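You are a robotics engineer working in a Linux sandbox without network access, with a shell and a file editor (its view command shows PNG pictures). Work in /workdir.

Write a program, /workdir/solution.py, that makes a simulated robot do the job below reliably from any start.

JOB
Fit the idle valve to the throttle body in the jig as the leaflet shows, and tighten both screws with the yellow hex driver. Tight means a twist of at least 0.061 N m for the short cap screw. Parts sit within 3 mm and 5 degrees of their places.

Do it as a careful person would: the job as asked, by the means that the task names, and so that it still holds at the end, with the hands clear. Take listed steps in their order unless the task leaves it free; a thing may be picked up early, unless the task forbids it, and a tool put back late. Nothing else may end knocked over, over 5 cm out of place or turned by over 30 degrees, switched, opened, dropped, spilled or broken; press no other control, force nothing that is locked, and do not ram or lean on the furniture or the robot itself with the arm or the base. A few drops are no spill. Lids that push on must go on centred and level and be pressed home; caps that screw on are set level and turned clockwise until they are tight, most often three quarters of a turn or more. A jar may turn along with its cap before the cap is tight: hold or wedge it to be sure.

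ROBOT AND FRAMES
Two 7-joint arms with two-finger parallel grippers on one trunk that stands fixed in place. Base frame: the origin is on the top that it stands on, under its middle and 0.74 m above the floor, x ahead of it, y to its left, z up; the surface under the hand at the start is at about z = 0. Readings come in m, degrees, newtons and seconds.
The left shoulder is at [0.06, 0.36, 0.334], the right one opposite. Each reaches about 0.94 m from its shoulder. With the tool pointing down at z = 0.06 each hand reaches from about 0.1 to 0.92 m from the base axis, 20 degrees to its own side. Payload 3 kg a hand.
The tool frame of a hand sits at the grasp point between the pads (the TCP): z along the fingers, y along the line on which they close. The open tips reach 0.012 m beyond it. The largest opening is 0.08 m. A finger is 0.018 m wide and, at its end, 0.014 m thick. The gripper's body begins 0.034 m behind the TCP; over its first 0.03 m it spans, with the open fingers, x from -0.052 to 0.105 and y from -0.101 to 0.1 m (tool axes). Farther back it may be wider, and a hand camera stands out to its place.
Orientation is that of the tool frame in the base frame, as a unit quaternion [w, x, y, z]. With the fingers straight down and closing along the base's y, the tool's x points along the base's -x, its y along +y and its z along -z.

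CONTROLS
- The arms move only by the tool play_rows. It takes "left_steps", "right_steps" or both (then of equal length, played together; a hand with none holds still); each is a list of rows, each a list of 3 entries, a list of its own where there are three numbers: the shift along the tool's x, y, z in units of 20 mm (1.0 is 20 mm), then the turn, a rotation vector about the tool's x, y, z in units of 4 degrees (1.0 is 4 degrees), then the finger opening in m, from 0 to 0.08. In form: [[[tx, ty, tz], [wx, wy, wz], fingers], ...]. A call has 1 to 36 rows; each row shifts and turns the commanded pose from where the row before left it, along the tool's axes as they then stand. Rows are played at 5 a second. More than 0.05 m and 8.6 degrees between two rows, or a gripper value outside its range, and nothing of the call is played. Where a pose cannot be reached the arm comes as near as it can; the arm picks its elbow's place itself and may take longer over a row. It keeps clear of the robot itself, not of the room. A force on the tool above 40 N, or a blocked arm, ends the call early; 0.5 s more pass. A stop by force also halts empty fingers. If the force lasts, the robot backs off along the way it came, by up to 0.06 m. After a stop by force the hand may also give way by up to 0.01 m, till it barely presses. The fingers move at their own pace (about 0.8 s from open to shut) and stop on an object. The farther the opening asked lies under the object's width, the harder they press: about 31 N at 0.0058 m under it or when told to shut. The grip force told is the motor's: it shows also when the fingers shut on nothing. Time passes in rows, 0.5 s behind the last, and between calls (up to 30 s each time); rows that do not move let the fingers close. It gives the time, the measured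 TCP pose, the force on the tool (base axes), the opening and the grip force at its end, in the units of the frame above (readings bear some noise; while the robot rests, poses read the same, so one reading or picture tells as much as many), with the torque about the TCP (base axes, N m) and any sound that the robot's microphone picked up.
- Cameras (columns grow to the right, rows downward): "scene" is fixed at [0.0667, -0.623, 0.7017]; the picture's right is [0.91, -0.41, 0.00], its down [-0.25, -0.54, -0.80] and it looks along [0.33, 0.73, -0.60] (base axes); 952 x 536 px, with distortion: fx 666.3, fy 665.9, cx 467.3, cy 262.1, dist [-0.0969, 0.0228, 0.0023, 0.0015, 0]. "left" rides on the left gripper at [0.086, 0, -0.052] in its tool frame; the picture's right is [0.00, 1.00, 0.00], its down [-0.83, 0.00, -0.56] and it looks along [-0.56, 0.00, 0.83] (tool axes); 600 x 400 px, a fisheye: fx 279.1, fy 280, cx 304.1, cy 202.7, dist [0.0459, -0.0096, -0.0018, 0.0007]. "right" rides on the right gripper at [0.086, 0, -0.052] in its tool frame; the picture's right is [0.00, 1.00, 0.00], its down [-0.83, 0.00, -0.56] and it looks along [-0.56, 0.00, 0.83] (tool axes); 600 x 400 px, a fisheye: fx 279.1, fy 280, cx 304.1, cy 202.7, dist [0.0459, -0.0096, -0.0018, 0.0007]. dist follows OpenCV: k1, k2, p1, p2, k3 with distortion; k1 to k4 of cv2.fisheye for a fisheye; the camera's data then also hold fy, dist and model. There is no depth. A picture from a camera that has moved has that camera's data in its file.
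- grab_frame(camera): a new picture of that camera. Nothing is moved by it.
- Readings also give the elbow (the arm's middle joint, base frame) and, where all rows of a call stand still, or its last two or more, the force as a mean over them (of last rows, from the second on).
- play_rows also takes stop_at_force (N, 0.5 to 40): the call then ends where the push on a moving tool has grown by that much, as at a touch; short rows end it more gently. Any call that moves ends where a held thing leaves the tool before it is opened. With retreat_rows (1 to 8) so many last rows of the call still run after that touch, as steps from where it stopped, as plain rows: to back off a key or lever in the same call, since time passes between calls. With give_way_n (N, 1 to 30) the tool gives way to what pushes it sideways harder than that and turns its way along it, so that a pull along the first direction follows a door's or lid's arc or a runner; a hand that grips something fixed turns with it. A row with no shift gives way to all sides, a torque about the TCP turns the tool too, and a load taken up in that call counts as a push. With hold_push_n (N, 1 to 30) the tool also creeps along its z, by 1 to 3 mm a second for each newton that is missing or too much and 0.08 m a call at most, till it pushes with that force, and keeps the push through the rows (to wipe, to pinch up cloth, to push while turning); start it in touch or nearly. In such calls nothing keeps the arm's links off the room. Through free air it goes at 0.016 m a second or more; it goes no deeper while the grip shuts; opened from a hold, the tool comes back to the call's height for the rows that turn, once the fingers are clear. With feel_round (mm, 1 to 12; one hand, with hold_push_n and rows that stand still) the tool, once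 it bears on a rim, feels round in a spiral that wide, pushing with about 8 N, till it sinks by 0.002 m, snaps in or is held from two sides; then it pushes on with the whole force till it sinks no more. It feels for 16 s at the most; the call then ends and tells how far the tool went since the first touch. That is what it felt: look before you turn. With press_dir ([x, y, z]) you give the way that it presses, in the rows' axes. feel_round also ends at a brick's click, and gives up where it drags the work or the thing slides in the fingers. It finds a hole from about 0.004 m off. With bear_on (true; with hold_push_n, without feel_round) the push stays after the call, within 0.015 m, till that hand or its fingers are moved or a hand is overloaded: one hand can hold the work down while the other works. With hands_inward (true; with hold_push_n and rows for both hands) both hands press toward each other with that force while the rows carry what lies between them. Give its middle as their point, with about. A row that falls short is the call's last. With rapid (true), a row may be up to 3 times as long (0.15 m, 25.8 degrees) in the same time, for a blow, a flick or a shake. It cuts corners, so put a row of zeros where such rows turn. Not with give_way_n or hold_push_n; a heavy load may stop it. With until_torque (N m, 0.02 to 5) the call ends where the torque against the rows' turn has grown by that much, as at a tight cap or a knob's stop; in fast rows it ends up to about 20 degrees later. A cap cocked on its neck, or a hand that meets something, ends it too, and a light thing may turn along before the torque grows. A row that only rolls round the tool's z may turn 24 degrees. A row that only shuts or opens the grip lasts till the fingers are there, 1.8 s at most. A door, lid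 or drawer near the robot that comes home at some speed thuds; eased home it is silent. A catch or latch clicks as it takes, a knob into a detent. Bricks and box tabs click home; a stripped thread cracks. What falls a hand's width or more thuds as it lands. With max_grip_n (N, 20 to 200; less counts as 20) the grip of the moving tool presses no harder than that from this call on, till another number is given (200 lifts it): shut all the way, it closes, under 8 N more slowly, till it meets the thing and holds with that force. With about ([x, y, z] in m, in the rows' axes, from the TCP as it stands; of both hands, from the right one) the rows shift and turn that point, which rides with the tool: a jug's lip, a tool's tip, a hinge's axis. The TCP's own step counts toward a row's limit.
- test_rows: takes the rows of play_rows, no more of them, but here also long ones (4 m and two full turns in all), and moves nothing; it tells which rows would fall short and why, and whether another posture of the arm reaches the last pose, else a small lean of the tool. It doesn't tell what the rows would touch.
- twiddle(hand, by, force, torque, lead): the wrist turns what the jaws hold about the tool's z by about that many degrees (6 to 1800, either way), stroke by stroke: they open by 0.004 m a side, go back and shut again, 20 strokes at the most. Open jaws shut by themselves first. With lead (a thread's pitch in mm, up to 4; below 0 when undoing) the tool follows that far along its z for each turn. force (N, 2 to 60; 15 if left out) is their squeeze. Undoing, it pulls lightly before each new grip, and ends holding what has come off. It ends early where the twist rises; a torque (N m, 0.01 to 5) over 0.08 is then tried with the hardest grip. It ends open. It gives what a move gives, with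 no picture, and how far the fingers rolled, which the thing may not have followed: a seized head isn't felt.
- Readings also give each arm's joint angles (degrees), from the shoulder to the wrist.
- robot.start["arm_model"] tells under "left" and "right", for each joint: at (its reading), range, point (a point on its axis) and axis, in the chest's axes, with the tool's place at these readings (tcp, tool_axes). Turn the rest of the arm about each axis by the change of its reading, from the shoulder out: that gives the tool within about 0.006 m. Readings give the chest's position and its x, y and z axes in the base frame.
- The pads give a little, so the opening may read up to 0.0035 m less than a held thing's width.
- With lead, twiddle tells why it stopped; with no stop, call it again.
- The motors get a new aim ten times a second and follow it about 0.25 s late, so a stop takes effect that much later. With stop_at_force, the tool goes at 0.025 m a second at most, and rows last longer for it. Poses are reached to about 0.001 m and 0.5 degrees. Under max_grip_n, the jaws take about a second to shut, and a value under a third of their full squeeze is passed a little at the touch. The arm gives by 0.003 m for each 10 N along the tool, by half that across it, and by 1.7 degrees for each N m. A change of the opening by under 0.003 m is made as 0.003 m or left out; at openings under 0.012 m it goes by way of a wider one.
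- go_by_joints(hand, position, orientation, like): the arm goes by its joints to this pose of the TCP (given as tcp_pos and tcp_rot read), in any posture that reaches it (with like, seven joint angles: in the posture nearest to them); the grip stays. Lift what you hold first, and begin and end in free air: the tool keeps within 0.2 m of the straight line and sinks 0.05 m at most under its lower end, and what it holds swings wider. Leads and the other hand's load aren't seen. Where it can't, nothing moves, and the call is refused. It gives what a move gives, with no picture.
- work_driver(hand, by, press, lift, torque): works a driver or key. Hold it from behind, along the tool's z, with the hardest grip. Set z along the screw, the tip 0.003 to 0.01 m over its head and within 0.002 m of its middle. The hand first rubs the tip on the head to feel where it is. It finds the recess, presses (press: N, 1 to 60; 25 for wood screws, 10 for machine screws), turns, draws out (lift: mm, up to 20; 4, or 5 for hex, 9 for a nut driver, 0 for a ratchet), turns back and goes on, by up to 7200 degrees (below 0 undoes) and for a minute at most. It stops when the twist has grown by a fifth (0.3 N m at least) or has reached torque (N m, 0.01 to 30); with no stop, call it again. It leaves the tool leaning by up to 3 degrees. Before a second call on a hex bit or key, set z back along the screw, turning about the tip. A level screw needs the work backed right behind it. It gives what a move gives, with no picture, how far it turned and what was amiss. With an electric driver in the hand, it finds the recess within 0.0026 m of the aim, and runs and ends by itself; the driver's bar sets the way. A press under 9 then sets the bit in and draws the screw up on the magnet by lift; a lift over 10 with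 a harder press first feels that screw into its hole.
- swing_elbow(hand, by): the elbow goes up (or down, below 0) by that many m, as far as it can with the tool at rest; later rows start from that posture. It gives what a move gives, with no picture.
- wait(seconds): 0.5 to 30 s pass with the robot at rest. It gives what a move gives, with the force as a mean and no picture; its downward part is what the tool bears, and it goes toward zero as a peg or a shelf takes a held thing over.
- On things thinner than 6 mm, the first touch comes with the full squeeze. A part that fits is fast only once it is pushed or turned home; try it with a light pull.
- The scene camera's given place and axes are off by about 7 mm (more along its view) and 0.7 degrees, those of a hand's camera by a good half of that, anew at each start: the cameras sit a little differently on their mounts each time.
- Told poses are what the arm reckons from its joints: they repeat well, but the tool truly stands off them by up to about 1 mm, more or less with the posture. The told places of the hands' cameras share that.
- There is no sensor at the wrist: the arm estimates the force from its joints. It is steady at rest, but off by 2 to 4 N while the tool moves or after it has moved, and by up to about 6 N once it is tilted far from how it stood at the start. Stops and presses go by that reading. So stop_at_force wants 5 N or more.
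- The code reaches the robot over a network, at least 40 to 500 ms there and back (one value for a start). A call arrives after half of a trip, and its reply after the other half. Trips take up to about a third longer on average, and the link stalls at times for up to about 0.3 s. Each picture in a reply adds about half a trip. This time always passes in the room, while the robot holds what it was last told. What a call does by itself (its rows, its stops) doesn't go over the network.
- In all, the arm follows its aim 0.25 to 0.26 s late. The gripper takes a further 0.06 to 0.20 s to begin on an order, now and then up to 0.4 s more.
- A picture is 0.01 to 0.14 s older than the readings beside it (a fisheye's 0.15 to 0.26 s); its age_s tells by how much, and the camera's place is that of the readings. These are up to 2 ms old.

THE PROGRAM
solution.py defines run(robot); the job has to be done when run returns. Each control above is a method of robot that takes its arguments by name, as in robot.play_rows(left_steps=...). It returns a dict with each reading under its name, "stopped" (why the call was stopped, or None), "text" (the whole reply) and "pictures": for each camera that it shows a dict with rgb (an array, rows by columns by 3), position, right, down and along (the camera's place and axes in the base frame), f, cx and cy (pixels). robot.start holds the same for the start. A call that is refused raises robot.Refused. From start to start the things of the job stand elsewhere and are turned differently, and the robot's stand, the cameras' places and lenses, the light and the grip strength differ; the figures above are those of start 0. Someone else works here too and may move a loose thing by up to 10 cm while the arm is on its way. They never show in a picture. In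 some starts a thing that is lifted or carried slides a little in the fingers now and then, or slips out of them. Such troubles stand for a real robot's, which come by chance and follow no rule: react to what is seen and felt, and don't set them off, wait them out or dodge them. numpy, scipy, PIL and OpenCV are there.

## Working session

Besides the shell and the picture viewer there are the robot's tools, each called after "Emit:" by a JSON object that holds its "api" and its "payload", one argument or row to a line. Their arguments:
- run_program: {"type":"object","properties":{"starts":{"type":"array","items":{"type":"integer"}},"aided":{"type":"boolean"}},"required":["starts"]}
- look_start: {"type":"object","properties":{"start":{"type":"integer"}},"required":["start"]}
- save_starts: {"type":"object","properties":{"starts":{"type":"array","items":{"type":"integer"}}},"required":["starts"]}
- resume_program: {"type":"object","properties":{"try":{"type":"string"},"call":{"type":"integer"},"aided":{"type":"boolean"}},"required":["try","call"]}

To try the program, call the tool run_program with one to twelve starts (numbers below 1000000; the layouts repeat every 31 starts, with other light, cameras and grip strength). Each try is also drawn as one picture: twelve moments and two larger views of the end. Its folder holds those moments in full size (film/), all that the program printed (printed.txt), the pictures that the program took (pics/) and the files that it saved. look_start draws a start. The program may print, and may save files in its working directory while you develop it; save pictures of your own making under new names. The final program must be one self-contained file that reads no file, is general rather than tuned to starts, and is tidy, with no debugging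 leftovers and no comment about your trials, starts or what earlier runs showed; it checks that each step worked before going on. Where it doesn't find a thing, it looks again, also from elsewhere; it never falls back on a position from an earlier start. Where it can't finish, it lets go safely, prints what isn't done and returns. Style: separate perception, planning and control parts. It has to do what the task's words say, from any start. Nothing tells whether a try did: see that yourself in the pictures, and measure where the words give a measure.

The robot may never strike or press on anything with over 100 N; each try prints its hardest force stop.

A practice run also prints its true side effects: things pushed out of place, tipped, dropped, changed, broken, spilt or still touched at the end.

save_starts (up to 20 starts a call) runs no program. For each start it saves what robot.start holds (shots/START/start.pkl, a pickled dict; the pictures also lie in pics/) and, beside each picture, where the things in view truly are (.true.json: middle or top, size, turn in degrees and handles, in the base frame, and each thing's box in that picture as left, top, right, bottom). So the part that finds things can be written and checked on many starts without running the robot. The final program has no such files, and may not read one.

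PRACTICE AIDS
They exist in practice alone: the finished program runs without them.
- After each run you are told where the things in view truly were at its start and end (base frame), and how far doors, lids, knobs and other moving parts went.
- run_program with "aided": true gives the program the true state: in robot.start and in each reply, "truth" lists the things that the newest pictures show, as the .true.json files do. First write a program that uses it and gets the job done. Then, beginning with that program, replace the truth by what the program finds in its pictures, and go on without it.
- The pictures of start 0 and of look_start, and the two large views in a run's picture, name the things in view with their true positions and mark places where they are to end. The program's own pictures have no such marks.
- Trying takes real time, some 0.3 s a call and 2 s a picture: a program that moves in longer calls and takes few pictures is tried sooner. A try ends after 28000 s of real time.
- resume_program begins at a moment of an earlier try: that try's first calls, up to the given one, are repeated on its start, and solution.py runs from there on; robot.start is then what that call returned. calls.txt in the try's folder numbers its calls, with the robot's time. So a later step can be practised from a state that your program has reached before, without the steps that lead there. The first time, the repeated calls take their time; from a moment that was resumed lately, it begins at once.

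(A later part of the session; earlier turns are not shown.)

```bash
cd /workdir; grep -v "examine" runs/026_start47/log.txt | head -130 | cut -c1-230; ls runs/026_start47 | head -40
```

```text
[c2 t4 r2]    travel right [ 300. -520.  380.] cost 1.2 [-30. -50.  -3. 154.  -2.  76. -31.] off 0 2.2s
[c4 t8 r5]    travel left [300. 520. 380.] cost 1.3 [-30. -51.  -3. 154.  -2.  76. -31.] off 0 2.3s
[c5 t11 r6]    travel left [333. 250. 332.] cost 0.9 [  8. -34.   8. 148.  10.  85.  12.] off 0 1.3s
[c7 t14 r8]    travel left [276.  63. 327.] cost 0.7 [ 43. -20.  17. 138. -10.  80. -28.] off 1 1.0s
[c9 t16 r10]    travel left [333.   0. 332.] cost 0.9 [ 31.  -9.  16. 127.  17.  77.  40.] off 3 1.2s
[c12 t21 r13]    travel left [300. 520. 380.] cost 1.3 [-30. -50.  -3. 154.  -2.  76. -31.] off 0 2.1s
[c13 t24 r14]    travel right [ 333. -420.  332.] cost 0.8 [-17. -36.   6. 150.  -0.  85. -13.] off 0 0.9s
[c15 t26 r17]    travel right [ 276. -243.  327.] cost 1.6 [ 33. -50.  10. 161. -14.  81. -47.] off 0 1.2s
[c17 t29 r19]    travel right [ 333. -180.  332.] cost 1.0 [ 15. -28.  12. 144.  14.  83.  20.] off 1 1.3s
[c18 t29 r20] footprint 0.85 [ 360. -180.    0.    0.    0.    0.]
[c18 t29 r21] footprint 0.57 [ 504. -124.    0.    0.    0.    0.]
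[c20 t36 r25]    travel right [ 300. -520.  380.] cost 1.2 [-30. -51.  -3. 154.  -2.  76. -31.] off 0 2.8s
[c23 t43 r29]    travel left [ 380. -204.  180.] cost 1.3 [ 62.  32.   1.  95. -11.  63.  41.] off 1 3.9s
[c25 t46 r32]    travel left [ 377. -177.  186.] cost 0.9 [ 39.  20.  20. 120.  13.  29. -19.] off 1 1.6s
[c27 t51 r35]    travel left [ 315. -207.  245.] cost 2.5 [  43.   24.   32.  103.  -36.   67. -152.] off 3 2.1s
[c29 t54 r38]    travel left [ 339. -175.  185.] cost 0.8 [  51.   21.   12.  112.    2.   50. -120.] off 1 1.0s
[c33 t60 r42]    travel left [300. 520. 380.] cost 1.3 [-30. -51.  -3. 154.  -2.  76. -31.] off 0 2.9s
[c35 t64 r44]    travel right [ 395. -147.  174.] cost 1.1 [ 28.  -4.   6. 147.  -6.  50.  10.] off 2 1.9s
[c37 t68 r47]    travel right [ 418. -190.  162.] cost 0.7 [  8.   5.   5. 141.  35.  64. -46.] off 0 1.4s
[c39 t72 r49]    travel right [350. -52. 190.] cost 1.4 [ 49.  21.  12. 118. -30.  96.  33.] off 3 1.4s
[c41 t75 r52]    travel right [ 388. -118.  157.] cost 0.7 [ 26.  15.  12. 126.  -5.  77. -55.] off 2 1.5s
[c42 t75 r56] agreement 0.62
[c42 t75 r56] agreement 0.64
[c42 t75 r93] stock [('plate', [291.0, 25.0, 15.0]), ('motor', [384.0, 178.0, 31.0]), ('slide', [250.0, 115.0, 12.0]), ('screw', [229.0, -67.0, 3.0]), ('screw', [397.0, -302.0, 4.0]), ('screw', [34.0, -47.0, 4.0]), ('screw', [553.
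[c42 t75 r93] bench [ 360.44 -175.15   -0.02   -0.      0.     -0.06] mounts [array([ 1.18, -0.47,  3.85, -0.26,  0.22, -0.44]), array([ 6.37,  4.09, -8.41, -0.02, -0.35, -0.01])] leaflet [ 515.84 -122.63    0.     -0.     -0.    
[c42 t75 r93] PRINT Done: finding the jig.
[c44 t110 r107]    travel right [ 300. -520.  380.] cost 1.2 [-30. -51.  -3. 154.  -2.  76. -31.] off 1 13.8s
[c46 t113 r109]    travel left [285.  83.  78.] cost 0.8 [ 27.  12.  17. 148.  20.  45. -63.] off 1 1.7s
[c48 t116 r112]    travel left [212.  87.  78.] cost 1.2 [ 40.   7.  27. 155. -30.  45. -98.] off 0 1.2s
[c49 t116 r114]    hole -0.30
[c49 t116 r114]    hole -0.30
[c49 t116 r114]    hole -0.30
[c49 t116 r114]    hole -0.30
[c49 t116 r114] inspect slide [-111.34  290.28    1.01] ax[ 0.5 -0.3 57.3] x-6 21s
[c49 t116 r120] plan slide ('right', 'cost 2.9', 'open 28', 'grip', array([-10.38,   0.  ,  23.05]), 'lean -14', 'tilt 14', 'pickcost 1.2') 5s
[c50 t124 r123]   grip 28.0 -> 28.1 0.1
[c53 t130 r126]    travel left [300. 520. 380.] cost 1.3 [-30. -51.  -3. 154.  -3.  76. -31.] off 0 3.0s
[c56 t136 r129]    travel right [250. 111. 136.] cost 1.2 [ 43.  18.  26. 126. -18.  51. -16.] off 1 3.3s
[c57 t141 r131]   feel left 0.2  tcp [-110.05  285.23   61.02] ax[  1.6 -13.5 -55.7] x-81 err[ 0.34 -0.46  0.17] F[-1.3  0.4 -0.7] gap 28.1
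[c58 t141 r132] last look [-0.32  0.58 -0.  ] like 0.84
[c60 t145 r134]   feel left 0.2  tcp [-111.05  285.83   38.02] ax[  1.6 -13.5 -55.7] x-81 err[-0.43 -0.23  0.2 ] F[-2.2 -0.9 -0.6] gap 28.1
[c61 t147 r135]   feel left 0.7  tcp [-110.55  286.03   26.52] ax[  1.6 -13.5 -55.7] x-81 err[ 0.08 -0.12  0.66] F[-0.9 -0.6 -0.8] gap 28.1
[c62 t148 r136]   grip 0.0 -> 14.8 21.3
[c63 t150 r137]   move held [-111.28  290.45   20.87] ax[ 0.5 -0.2 57.3] x99 err[ 0.32 -0.2  -0.1 ] F[-2.1 -0.9 -0.7] gap 14.8
[c64 t152 r140]   move held [-111.88  290.65  110.97] ax[ 0.5 -0.2 57.3] x99 err[-0.24 -0.04 -0.01] F[-0.8  0.1 -1.6] gap 14.8
[c64 t152 r141] seat [-0. -0. 70.] ax[-0.  -0.  57.3] x60 cost 0.9 0s
[c65 t155 r144]    travel right [ 358. -179.  186.] cost 0.9 [ 22. -14.  12. 156.  -4.  50. -23.] off 3 3.0s
[c67 t160 r150]    travel left [385. -78. 130.] cost 6.0 [ 29.  21.  12. 136. 111.  54. -14.] off 2 5.6s
[c68 t165 r154]   feel left -0.3  held [ -0.18   0.29 113.26] ax[-0.  -0.1 57.3] x60 err[-0.18  0.25 -0.25] F[ 0.3  0.4 -0.5] gap 14.8
[c70 t165 r157] held slide like 0.52 views 2 at [ -0.17   0.61 113.7 ] ax[-0.6 -0.6 57.3] x60 change [ 0.29  0.15  0.44 -0.25 -0.74 -0.04] 0.5s
[c71 t167 r158]   move held [ -0.05   0.1  114.14] ax[ 0.1 -0.1 57.3] x60 err[-0.06  0.06  0.47] F[-0.8  0.7  0.7] gap 14.8
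[c72 t169 r161]   feel left 0.0  held [  0.05   0.2  104.04] ax[ 0.1 -0.1 57.3] x60 err[ 0.05  0.1  -0.  ] F[-1.3  0.4 -0.9] gap 14.8
[c74 t169 r163] held slide like 0.53 views 2 at [  0.12  -0.42 104.61] ax[-0.  -0.  57.3] x60 change [-0.5  -0.37  0.58 -0.12  0.06 -0.01] 0.5s
[c75 t172 r165]   move held [  0.12  -0.42 104.71] ax[-0.  -0.  57.3] x60 err[ 0.1  -0.41  0.1 ] F[-1.3  0.6 -0.8] gap 14.8
[c76 t175 r168]   feel left 0.5  held [ 0.02 -0.12 93.21] ax[-0.  -0.  57.3] x60 err[-0.01 -0.09  0.49] F[-2.1  0.8 -1.4] gap 14.8
[c77 t176 r169]   grip 23.8 -> 23.8 0.1
[c82 t186 r175]    travel left [300. 520. 380.] cost 1.3 [-29. -51.  -3. 154.  -3.  76. -31.] off 0 3.2s
[c83 t187 r176]    travel right [ 386. -142.  172.] cost 0.4 [ 23.  -5.  11. 149.   1.  47. -28.] off 0 1.0s
[c85 t190 r178]    travel right [ 403. -131.  155.] cost 0.3 [ 23.  11.  11. 131.  -2.  69. -28.] off 1 1.0s
[c86 t190 r179]    hole 0.30
[c86 t190 r179]    hole 0.30
[c86 t190 r179] in bore True [1.0, 1.0] hole 0.30
[c86 t190 r179] PRINT Done: fitting the slide.
[c88 t194 r182]    travel right [ 300. -520.  380.] cost 1.2 [-30. -51.  -3. 154.  -2.  76. -31.] off 0 2.1s
[c90 t199 r185]    travel left [392. 153. 107.] cost 0.8 [ 14.   6.  15. 148.  10.  40. -97.] off 3 2.6s
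[c92 t201 r187]    travel left [360. 130.  92.] cost 0.9 [ 32.  13.  13. 142. -28.  55. -95.] off 2 1.1s
[c93 t201 r189] inspect motor [ 22.21 353.21   0.73] ax[ 0.  -0.1 57.3] x-1 10s
[c93 t201 r196] plan motor ('left', 'cost 2.1', 'open 31', 'grip', array([-12.31,   0.  ,  56.89]), 'lean -14', 'tilt 14', 'pickcost 1.2') 7s
[c94 t212 r200]   grip 30.8 -> 31.3 0.1
[c95 t215 r202]    travel left [384. 177. 169.] cost 1.2 [ 25.  -7.   6. 151.  -4.  48. -13.] off 3 1.9s
[c96 t219 r204]   feel left 0.3  tcp [ 23.68 351.57  94.22] ax[ -9.5  10.  -55.6] x134 err[ 0.18 -0.3   0.25] F[-1.8  0.  -0.5] gap 31.3
[c97 t219 r205] last look [ 0.54 -0.11  0.  ] like 0.81
[c99 t222 r207]   feel left -0.1  tcp [ 23.88 351.47  70.82] ax[ -9.5  10.  -55.6] x134 err[ 0.02 -0.33 -0.08] F[-1.   0.3 -1.1] gap 31.3
[c100 t225 r208]   feel left -0.1  tcp [ 23.78 351.57  58.82] ax[ -9.5  10.  -55.6] x134 err[-0.15 -0.17 -0.1 ] F[-1.2  0.8 -0.6] gap 31.3
[c101 t226 r209]   grip 0.0 -> 17.6 20.9
[c102 t228 r211]   move held [ 22.23 352.83  21.14] ax[-0.1  0.1 57.3] x-46 err[-0.52 -0.19  0.39] F[-2.9  0.5 -1.8] gap 17.6
[c103 t230 r213]   move held [ 22.73 352.62 110.94] ax[-0.1  0.1 57.3] x-47 err[-0.04 -0.43  0.19] F[-1.3  0.3 -0.9] gap 17.6
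[c103 t230 r214] seat [-0.  -0.  87.1] ax[-0.  -0.  57.3] x-120 cost 0.7 0s
[c104 t232 r217]    travel left [ 360. -177.  220.] cost 0.7 [ 53.  23.  12. 104. -18.  63. -46.] off 1 3.1s
[c105 t236 r223]    travel right [ 420. -294.  147.] cost 4.8 [-10.  20.  -3. 134.  47.  90.  78.] off 0 5.1s
[c106 t240 r227]   feel left -0.7  held [ -0.18   0.15 112.84] ax[-0.1 -0.  57.3] x-120 err[-0.24  0.1  -0.66] F[-2.   0.3 -1. ] gap 17.6
[c108 t240 r230] held motor like 0.59 views 2 at [ -0.07  -0.45 112.83] ax[-0.  -0.1 57.3] x-120 change [ 0.46  0.4  -0.01 -0.06  0.07 -0.17] 0.7s
[c109 t243 r232]   move held [  0.13   0.05 112.73] ax[-0.  -0.1 57.3] x-120 err[ 0.15 -0.07 -0.05] F[-1.7  0.2 -0.2] gap 17.6
[c110 t244 r234]   feel left -0.2  held [  0.03  -0.15 103.83] ax[-0.  -0.1 57.3] x-120 err[ 0.04 -0.27 -0.2 ] F[-1.3  0.5 -0.4] gap 17.6
[c112 t244 r237] held motor like 0.58 views 2 at [ -0.06  -0.44 103.7 ] ax[ 0.1  0.5 57.3] x-120 change [ 0.3   0.07 -0.13  0.17 -0.59 -0.22] 0.6s
[c113 t247 r239]   move held [  0.17  -0.01 103.72] ax[-0.1 -0.  57.3] x-120 err[ 0.09 -0.09 -0.03] F[-1.6  0.4 -0.1] gap 17.6
[c114 t252 r244]   feel left 2.8  held [ 0.07 -0.36 87.91] ax[-0.   0.  57.3] x-120 err[ 0.13 -0.38  2.78] F[-2.2  1.8  4.4] gap 17.6
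[c115 t254 r246]   grip 26.6 -> 26.6 0.1
[c120 t264 r251]    travel left [300. 520. 380.] cost 1.3 [-30. -51.  -3. 155.  -2.  76. -31.] off 1 3.3s
[c122 t270 r254]    travel right [ 401. -118.  150.] cost 1.2 [ 16.  26.  19. 115.  -4.  91. -61.] off 1 2.8s
[c124 t272 r258]    travel right [ 420. -195.  161.] cost 0.9 [  6.   6.   5. 140.  38.  67. -50.] off 2 2.5s
[c125 t272 r259] seated motor like 0.65 at [ 0.38 -0.09 87.63] ax[-0.1  0.1 57.3] x-121 0.3s
[c125 t272 r259] PRINT Done: fitting the motor.
[c127 t277 r262]    travel right [299.  50.  91.] cost 0.6 [ 31.  19.  25. 136.  10.  37. -71.] off 2 2.0s
[c129 t280 r265]    travel right [267.  73.  76.] cost 0.9 [ 47.  31.  21. 116. -21.  68. -80.] off 1 1.1s
[c130 t280 r269] inspect plate [-75.73 196.2    3.87] ax[ 0.   1.2 57.3] x91 10s
[c130 t280 r270] plan plate ('left', 'cost 4.6', 'open 49', 'grip', array([-5.92,  0.  , 12.46]), 'lean -12', 'tilt 11', 'pickcost 1.6') 1s
[c131 t287 r273]   grip 49.0 -> 48.6 0.1
[c134 t293 r275]    travel right [ 300. -520.  380.] cost 1.2 [-30. -51.  -3. 154.  -2.  76. -31.] off 1 2.8s
[c137 t297 r277]    travel left [285.  25. 127.] cost 1.6 [ 14.   4.  43. 149. -13.  38. -21.] off 2 1.9s
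[c138 t301 r279]   feel left -0.1  tcp [-75.75 199.46  52.12] ax[ -0.4  10.6 -56.3] x91 err[ 0.08 -0.21 -0.06] F[-0.6  1.2 -0.3] gap 48.6
[c139 t301 r280] last look [ 3.28 -0.66 -0.  ] like 0.23
[c141 t305 r281]   feel left -0.2  tcp [-73.35 199.27  29.02] ax[ -0.4  10.6 -56.3] x91 err[ 0.09  0.03 -0.16] F[-1.3  0.5 -1.1] gap 48.6
[c142 t307 r282]   feel left -0.1  tcp [-73.35 199.17  17.12] ax[ -0.4  10.6 -56.3] x91 err[ 0.09 -0.01 -0.13] F[-1.8  1.5  0.8] gap 48.6
[c143 t309 r284]   grip 0.0 -> 36.0 21.4
[c144 t311 r285]   move held [-73.72 196.39  24.08] ax[ 0.1  1.2 57.3] x-89 err[-0.22  0.65  0.2 ] F[-2.4  0.4 -1.3] gap 36.0
[c145 t313 r287]   move held [-74.02 195.79 113.88] ax[ 0.1  1.2 57.3] x-89 err[-0.48  0.07 -0.  ] F[-2.1  0.6 -2.1] gap 36.0
[c145 t313 r287] seat [ -0.   -0.  105.4] ax[-0.  -0.  57.3] x-90 cost 0.9 0s
[c148 t318 r293]    travel left [ 360. -172.  178.] cost 0.9 [ 52.  27.  11. 103. -12.  62. -21.] off 1 5.3s
[c149 t323 r299]    travel right [ 411. -264.  152.] cost 4.3 [-10.  26.  -0. 130.  45.  99.  51.] off 2 5.3s
[c150 t324 r301]   feel left -0.2  held [  0.46  -0.25 158.9 ] ax[ 0.  -0.  57.3] x-90 err[ 0.46 -0.28 -0.19] F[-1.4  0.5 -1.6] gap 36.0
[c152 t324 r303] held plate like 0.42 views 2 at [  0.72   2.55 167.64] ax[-0.   8.1 56.7] x-90 change [-2.8   0.26  8.74  0.06 -8.16 -0.16] 0.6s
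[c153 t327 r306]   move held [ -0.39   0.12 167.13] ax[ 0.1 -0.  57.3] x-90 err[-0.34  0.09 -0.54] F[-1.7 -0.8 -1.8] gap 36.0
[c154 t330 r309]   feel left -0.2  held [  0.51  -0.17 149.43] ax[ 0.1 -0.  57.3] x-90 err[ 0.47 -0.12 -0.21] F[-2.2  0.3 -1.5] gap 36.0
[c156 t330 r312] held plate like 0.47 views 2 at [  0.42   0.2  150.18] ax[-0.1 -5.1 57.1] x-91 change [-0.38 -0.09  0.75  0.13  5.07 -1.03] 0.6s
[c157 t333 r315]   move held [ -0.38   0.6  174.78] ax[ 0.  -5.  57.1] x-91 err[-0.35  0.27  0.32] F[-1.1  0.  -0.2] gap 36.0
[c157 t333 r315] PRINT Setback with the plate: it has shifted too far in the fingers
[c158 t336 r318]    travel right [ 300. -520.  380.] cost 1.2 [-30. -51.  -3. 154.  -2.  76. -31.] off 0 3.7s
[c161 t341 r325]    travel left [300. 520. 380.] cost 1.3 [-30. -51.  -3. 154.  -2.  76. -31.] off 0 6.7s
[c163 t345 r330]    travel right [ 382. -157.  231.] cost 0.8 [  19.   -8.    6.  142.   18.   68. -100.] off 4 4.6s
[c165 t348 r334]    travel right [ 355. -105.  195.] cost 0.9 [ 38.  14.  13. 124. -19.  91. -80.] off 1 2.7s
[c166 t348 r336] seated plate like 0.02 at [ -2.7   -0.92 105.11] ax[ 1.7 -2.6 57.2] x-92 0.4s
[c166 t348 r336] PRINT Looking for the plate again.
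[c168 t353 r341]    travel right [ 300. -520.  380.] cost 1.2 [-30. -51.  -3. 154.  -2.  76. -31.] off 0 5.6s
[c169 t355 r344]    travel left [307. 281. 332.] cost 1.1 [  4. -41.   9. 153.   9.  87.   8.] off 0 2.2s
[c171 t358 r347]    travel left [250.  94. 327.] cost 0.9 [ 39. -29.  22. 145.  -6.  81. -30.] off 0 2.5s
[c173 t360 r352]    travel left [307.  31. 332.] cost 1.0 [ 24. -16.  21. 134.  20.  78.  36.] off 3 3.2s
[c176 t365 r357]    travel left [300. 520. 380.] cost 1.3 [-30. -51.  -3. 154.  -2.  76. -31.] off 0 4.5s
[c177 t367 r360]    travel right [ 307. -389.  332.] cost 1.0 [-14. -43.   8. 154.   2.  88. -10.] off 1 2.5s
[c179 t370 r364]    travel right [ 250. -212.  327.] cost 1.6 [ 39. -50.  12. 160. -10.  84. -41.] off 0 3.0s
calls.txt
d0049_insp_slide.jpg
d0070_held_slide.jpg
d0074_held_slide.jpg
d0086_bore.jpg
d0093_insp_motor.jpg
d0108_held_motor.jpg
d0112_held_motor.jpg
d0125_seat_motor.jpg
d0130_insp_plate.jpg
d0152_held_plate.jpg
d0156_held_plate.jpg
d0166_seat_plate.jpg
d0266_insp_plate.jpg
d0338_seat_plate.jpg
d0537_seat_plate.jpg
d0610_insp_plate.jpg
d0747_seat_plate.jpg
d0821_insp_plate.jpg
d0895_insp_plate.jpg
d0970_seat_plate.jpg
d1174_seat_plate.jpg
d1377_seat_plate.jpg
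d1578_seat_plate.jpg
d1772_seat_plate.jpg
dev.pkl
film
film.png
log.txt
pics
printed.txt
solution.py
```

```bash
cd /workdir; ls -la src w; cat build.sh; wc -l src/*
```

```text
src:
total 120
drwxr-xr-x 2 agent agent  4096 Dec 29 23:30 .
drwxr-xr-x 8 agent agent  4096 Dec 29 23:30 ..
-rw-r--r-- 1 agent agent 11800 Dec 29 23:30 a_geometry.py
-rw-r--r-- 1 agent agent  6609 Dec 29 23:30 b_models.py
-rw-r--r-- 1 agent agent 21418 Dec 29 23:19 c_perception.py
-rw-r--r-- 1 agent agent 25249 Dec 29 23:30 d_planning.py
-rw-r--r-- 1 agent agent  8888 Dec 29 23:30 e_control.py
-rw-r--r-- 1 agent agent 28536 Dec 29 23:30 f_job.py

w:
total 3760
drwxr-xr-x 2 agent agent   4096 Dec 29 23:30 .
drwxr-xr-x 8 agent agent   4096 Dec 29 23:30 ..
-rw-r--r-- 1 agent agent    176 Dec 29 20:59 X16.npy
-rw-r--r-- 1 agent agent    176 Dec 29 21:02 X45left.npy
-rw-r--r-- 1 agent agent    176 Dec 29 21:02 X45right.npy
-rw-r--r-- 1 agent agent    176 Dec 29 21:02 X52left.npy
-rw-r--r-- 1 agent agent    176 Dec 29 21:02 X52right.npy
-rw-r--r-- 1 agent agent 230981 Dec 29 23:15 a.jpg
-rw-r--r-- 1 agent agent  70470 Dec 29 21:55 a.png
-rw-r--r-- 1 agent agent  98138 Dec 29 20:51 b.jpg
-rw-r--r-- 1 agent agent   2555 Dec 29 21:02 ba.py
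-rw-r--r-- 1 agent agent   3781 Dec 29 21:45 base.py
-rw-r--r-- 1 agent agent   4630 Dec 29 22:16 dev1.py
-rw-r--r-- 1 agent agent   7414 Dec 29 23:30 devtail.py
-rw-r--r-- 1 agent agent    759 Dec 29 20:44 e1.py
-rw-r--r-- 1 agent agent    656 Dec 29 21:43 e10.py
-rw-r--r-- 1 agent agent   1849 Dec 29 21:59 e11.py
-rw-r--r-- 1 agent agent   1618 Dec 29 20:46 e2.py
-rw-r--r-- 1 agent agent   1719 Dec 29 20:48 e3.py
-rw-r--r-- 1 agent agent   2172 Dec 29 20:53 e4.py
-rw-r--r-- 1 agent agent    942 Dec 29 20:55 e5.py
-rw-r--r-- 1 agent agent   1124 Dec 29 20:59 e6.py
-rw-r--r-- 1 agent agent    930 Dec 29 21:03 e7.py
-rw-r--r-- 1 agent agent    871 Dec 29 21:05 e8.py
-rw-r--r-- 1 agent agent    797 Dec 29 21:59 e9.py
-rw-r--r-- 1 agent agent   3180 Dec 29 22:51 fitdim.py
-rw-r--r-- 1 agent agent   2811 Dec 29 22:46 lib.py
-rw-r--r-- 1 agent agent    664 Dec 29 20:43 list.py
-rw-r--r-- 1 agent agent 858887 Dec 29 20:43 m0.jpg
-rw-r--r-- 1 agent agent 813748 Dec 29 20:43 m1.jpg
-rw-r--r-- 1 agent agent 805520 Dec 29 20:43 m2.jpg
-rw-r--r-- 1 agent agent 738068 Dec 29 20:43 m3.jpg
-rw-r--r-- 1 agent agent    461 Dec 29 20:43 mont.py
-rw-r--r-- 1 agent agent   1496 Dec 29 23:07 o1.txt
-rw-r--r-- 1 agent agent   2318 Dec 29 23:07 o2.txt
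-rw-r--r-- 1 agent agent   1148 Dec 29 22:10 ov.py
-rw-r--r-- 1 agent agent    813 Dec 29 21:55 pm.py
-rw-r--r-- 1 agent agent    543 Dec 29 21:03 show.py
-rw-r--r-- 1 agent agent    730 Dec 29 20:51 t1.py
-rw-r--r-- 1 agent agent   1842 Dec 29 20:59 t2.py
-rw-r--r-- 1 agent agent    249 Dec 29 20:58 t3.py
-rw-r--r-- 1 agent agent    452 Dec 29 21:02 t4.py
-rw-r--r-- 1 agent agent   1380 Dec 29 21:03 t5.py
-rw-r--r-- 1 agent agent   1196 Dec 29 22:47 tb.py
-rw-r--r-- 1 agent agent   1299 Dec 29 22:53 tc.py
-rw-r--r-- 1 agent agent    886 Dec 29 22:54 tf.py
-rw-r--r-- 1 agent agent   1324 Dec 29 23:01 tf2.py
-rw-r--r-- 1 agent agent    963 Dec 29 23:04 tf3.py
-rw-r--r-- 1 agent agent   1691 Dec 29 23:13 tf4.py
-rw-r--r-- 1 agent agent    463 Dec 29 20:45 tools.py
-rw-r--r-- 1 agent agent   2845 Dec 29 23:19 tp.py
-rw-r--r-- 1 agent agent    650 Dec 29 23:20 tq.py
-rw-r--r-- 1 agent agent   1731 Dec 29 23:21 tr.py
-rw-r--r-- 1 agent agent   1237 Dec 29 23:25 ts.py
-rw-r--r-- 1 agent agent    470 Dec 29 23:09 v1.py
-rw-r--r-- 1 agent agent    273 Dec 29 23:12 v2.py
-rw-r--r-- 1 agent agent   1133 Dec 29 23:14 v3.py
-rw-r--r-- 1 agent agent   4541 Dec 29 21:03 vis0.py
#!/bin/bash
# usage: build.sh [dev]
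cd /workdir
python3 - "$@" <<'PY'
import sys
parts=[open(f'src/{n}.py').read().strip('\n') for n in ('a_geometry','b_models','c_perception','d_planning','e_control','f_job')]
s='\n\n\n'.join(parts)+'\n'
for extra in sys.argv[1:]: s+=open(f'w/{extra}tail.py').read()
open('solution.py','w').write(s); compile(s,'solution.py','exec'); print(len(s.splitlines()),'lines')
PY
   281 src/a_geometry.py
   113 src/b_models.py
   374 src/c_perception.py
   454 src/d_planning.py
   221 src/e_control.py
   575 src/f_job.py
  2018 total
```

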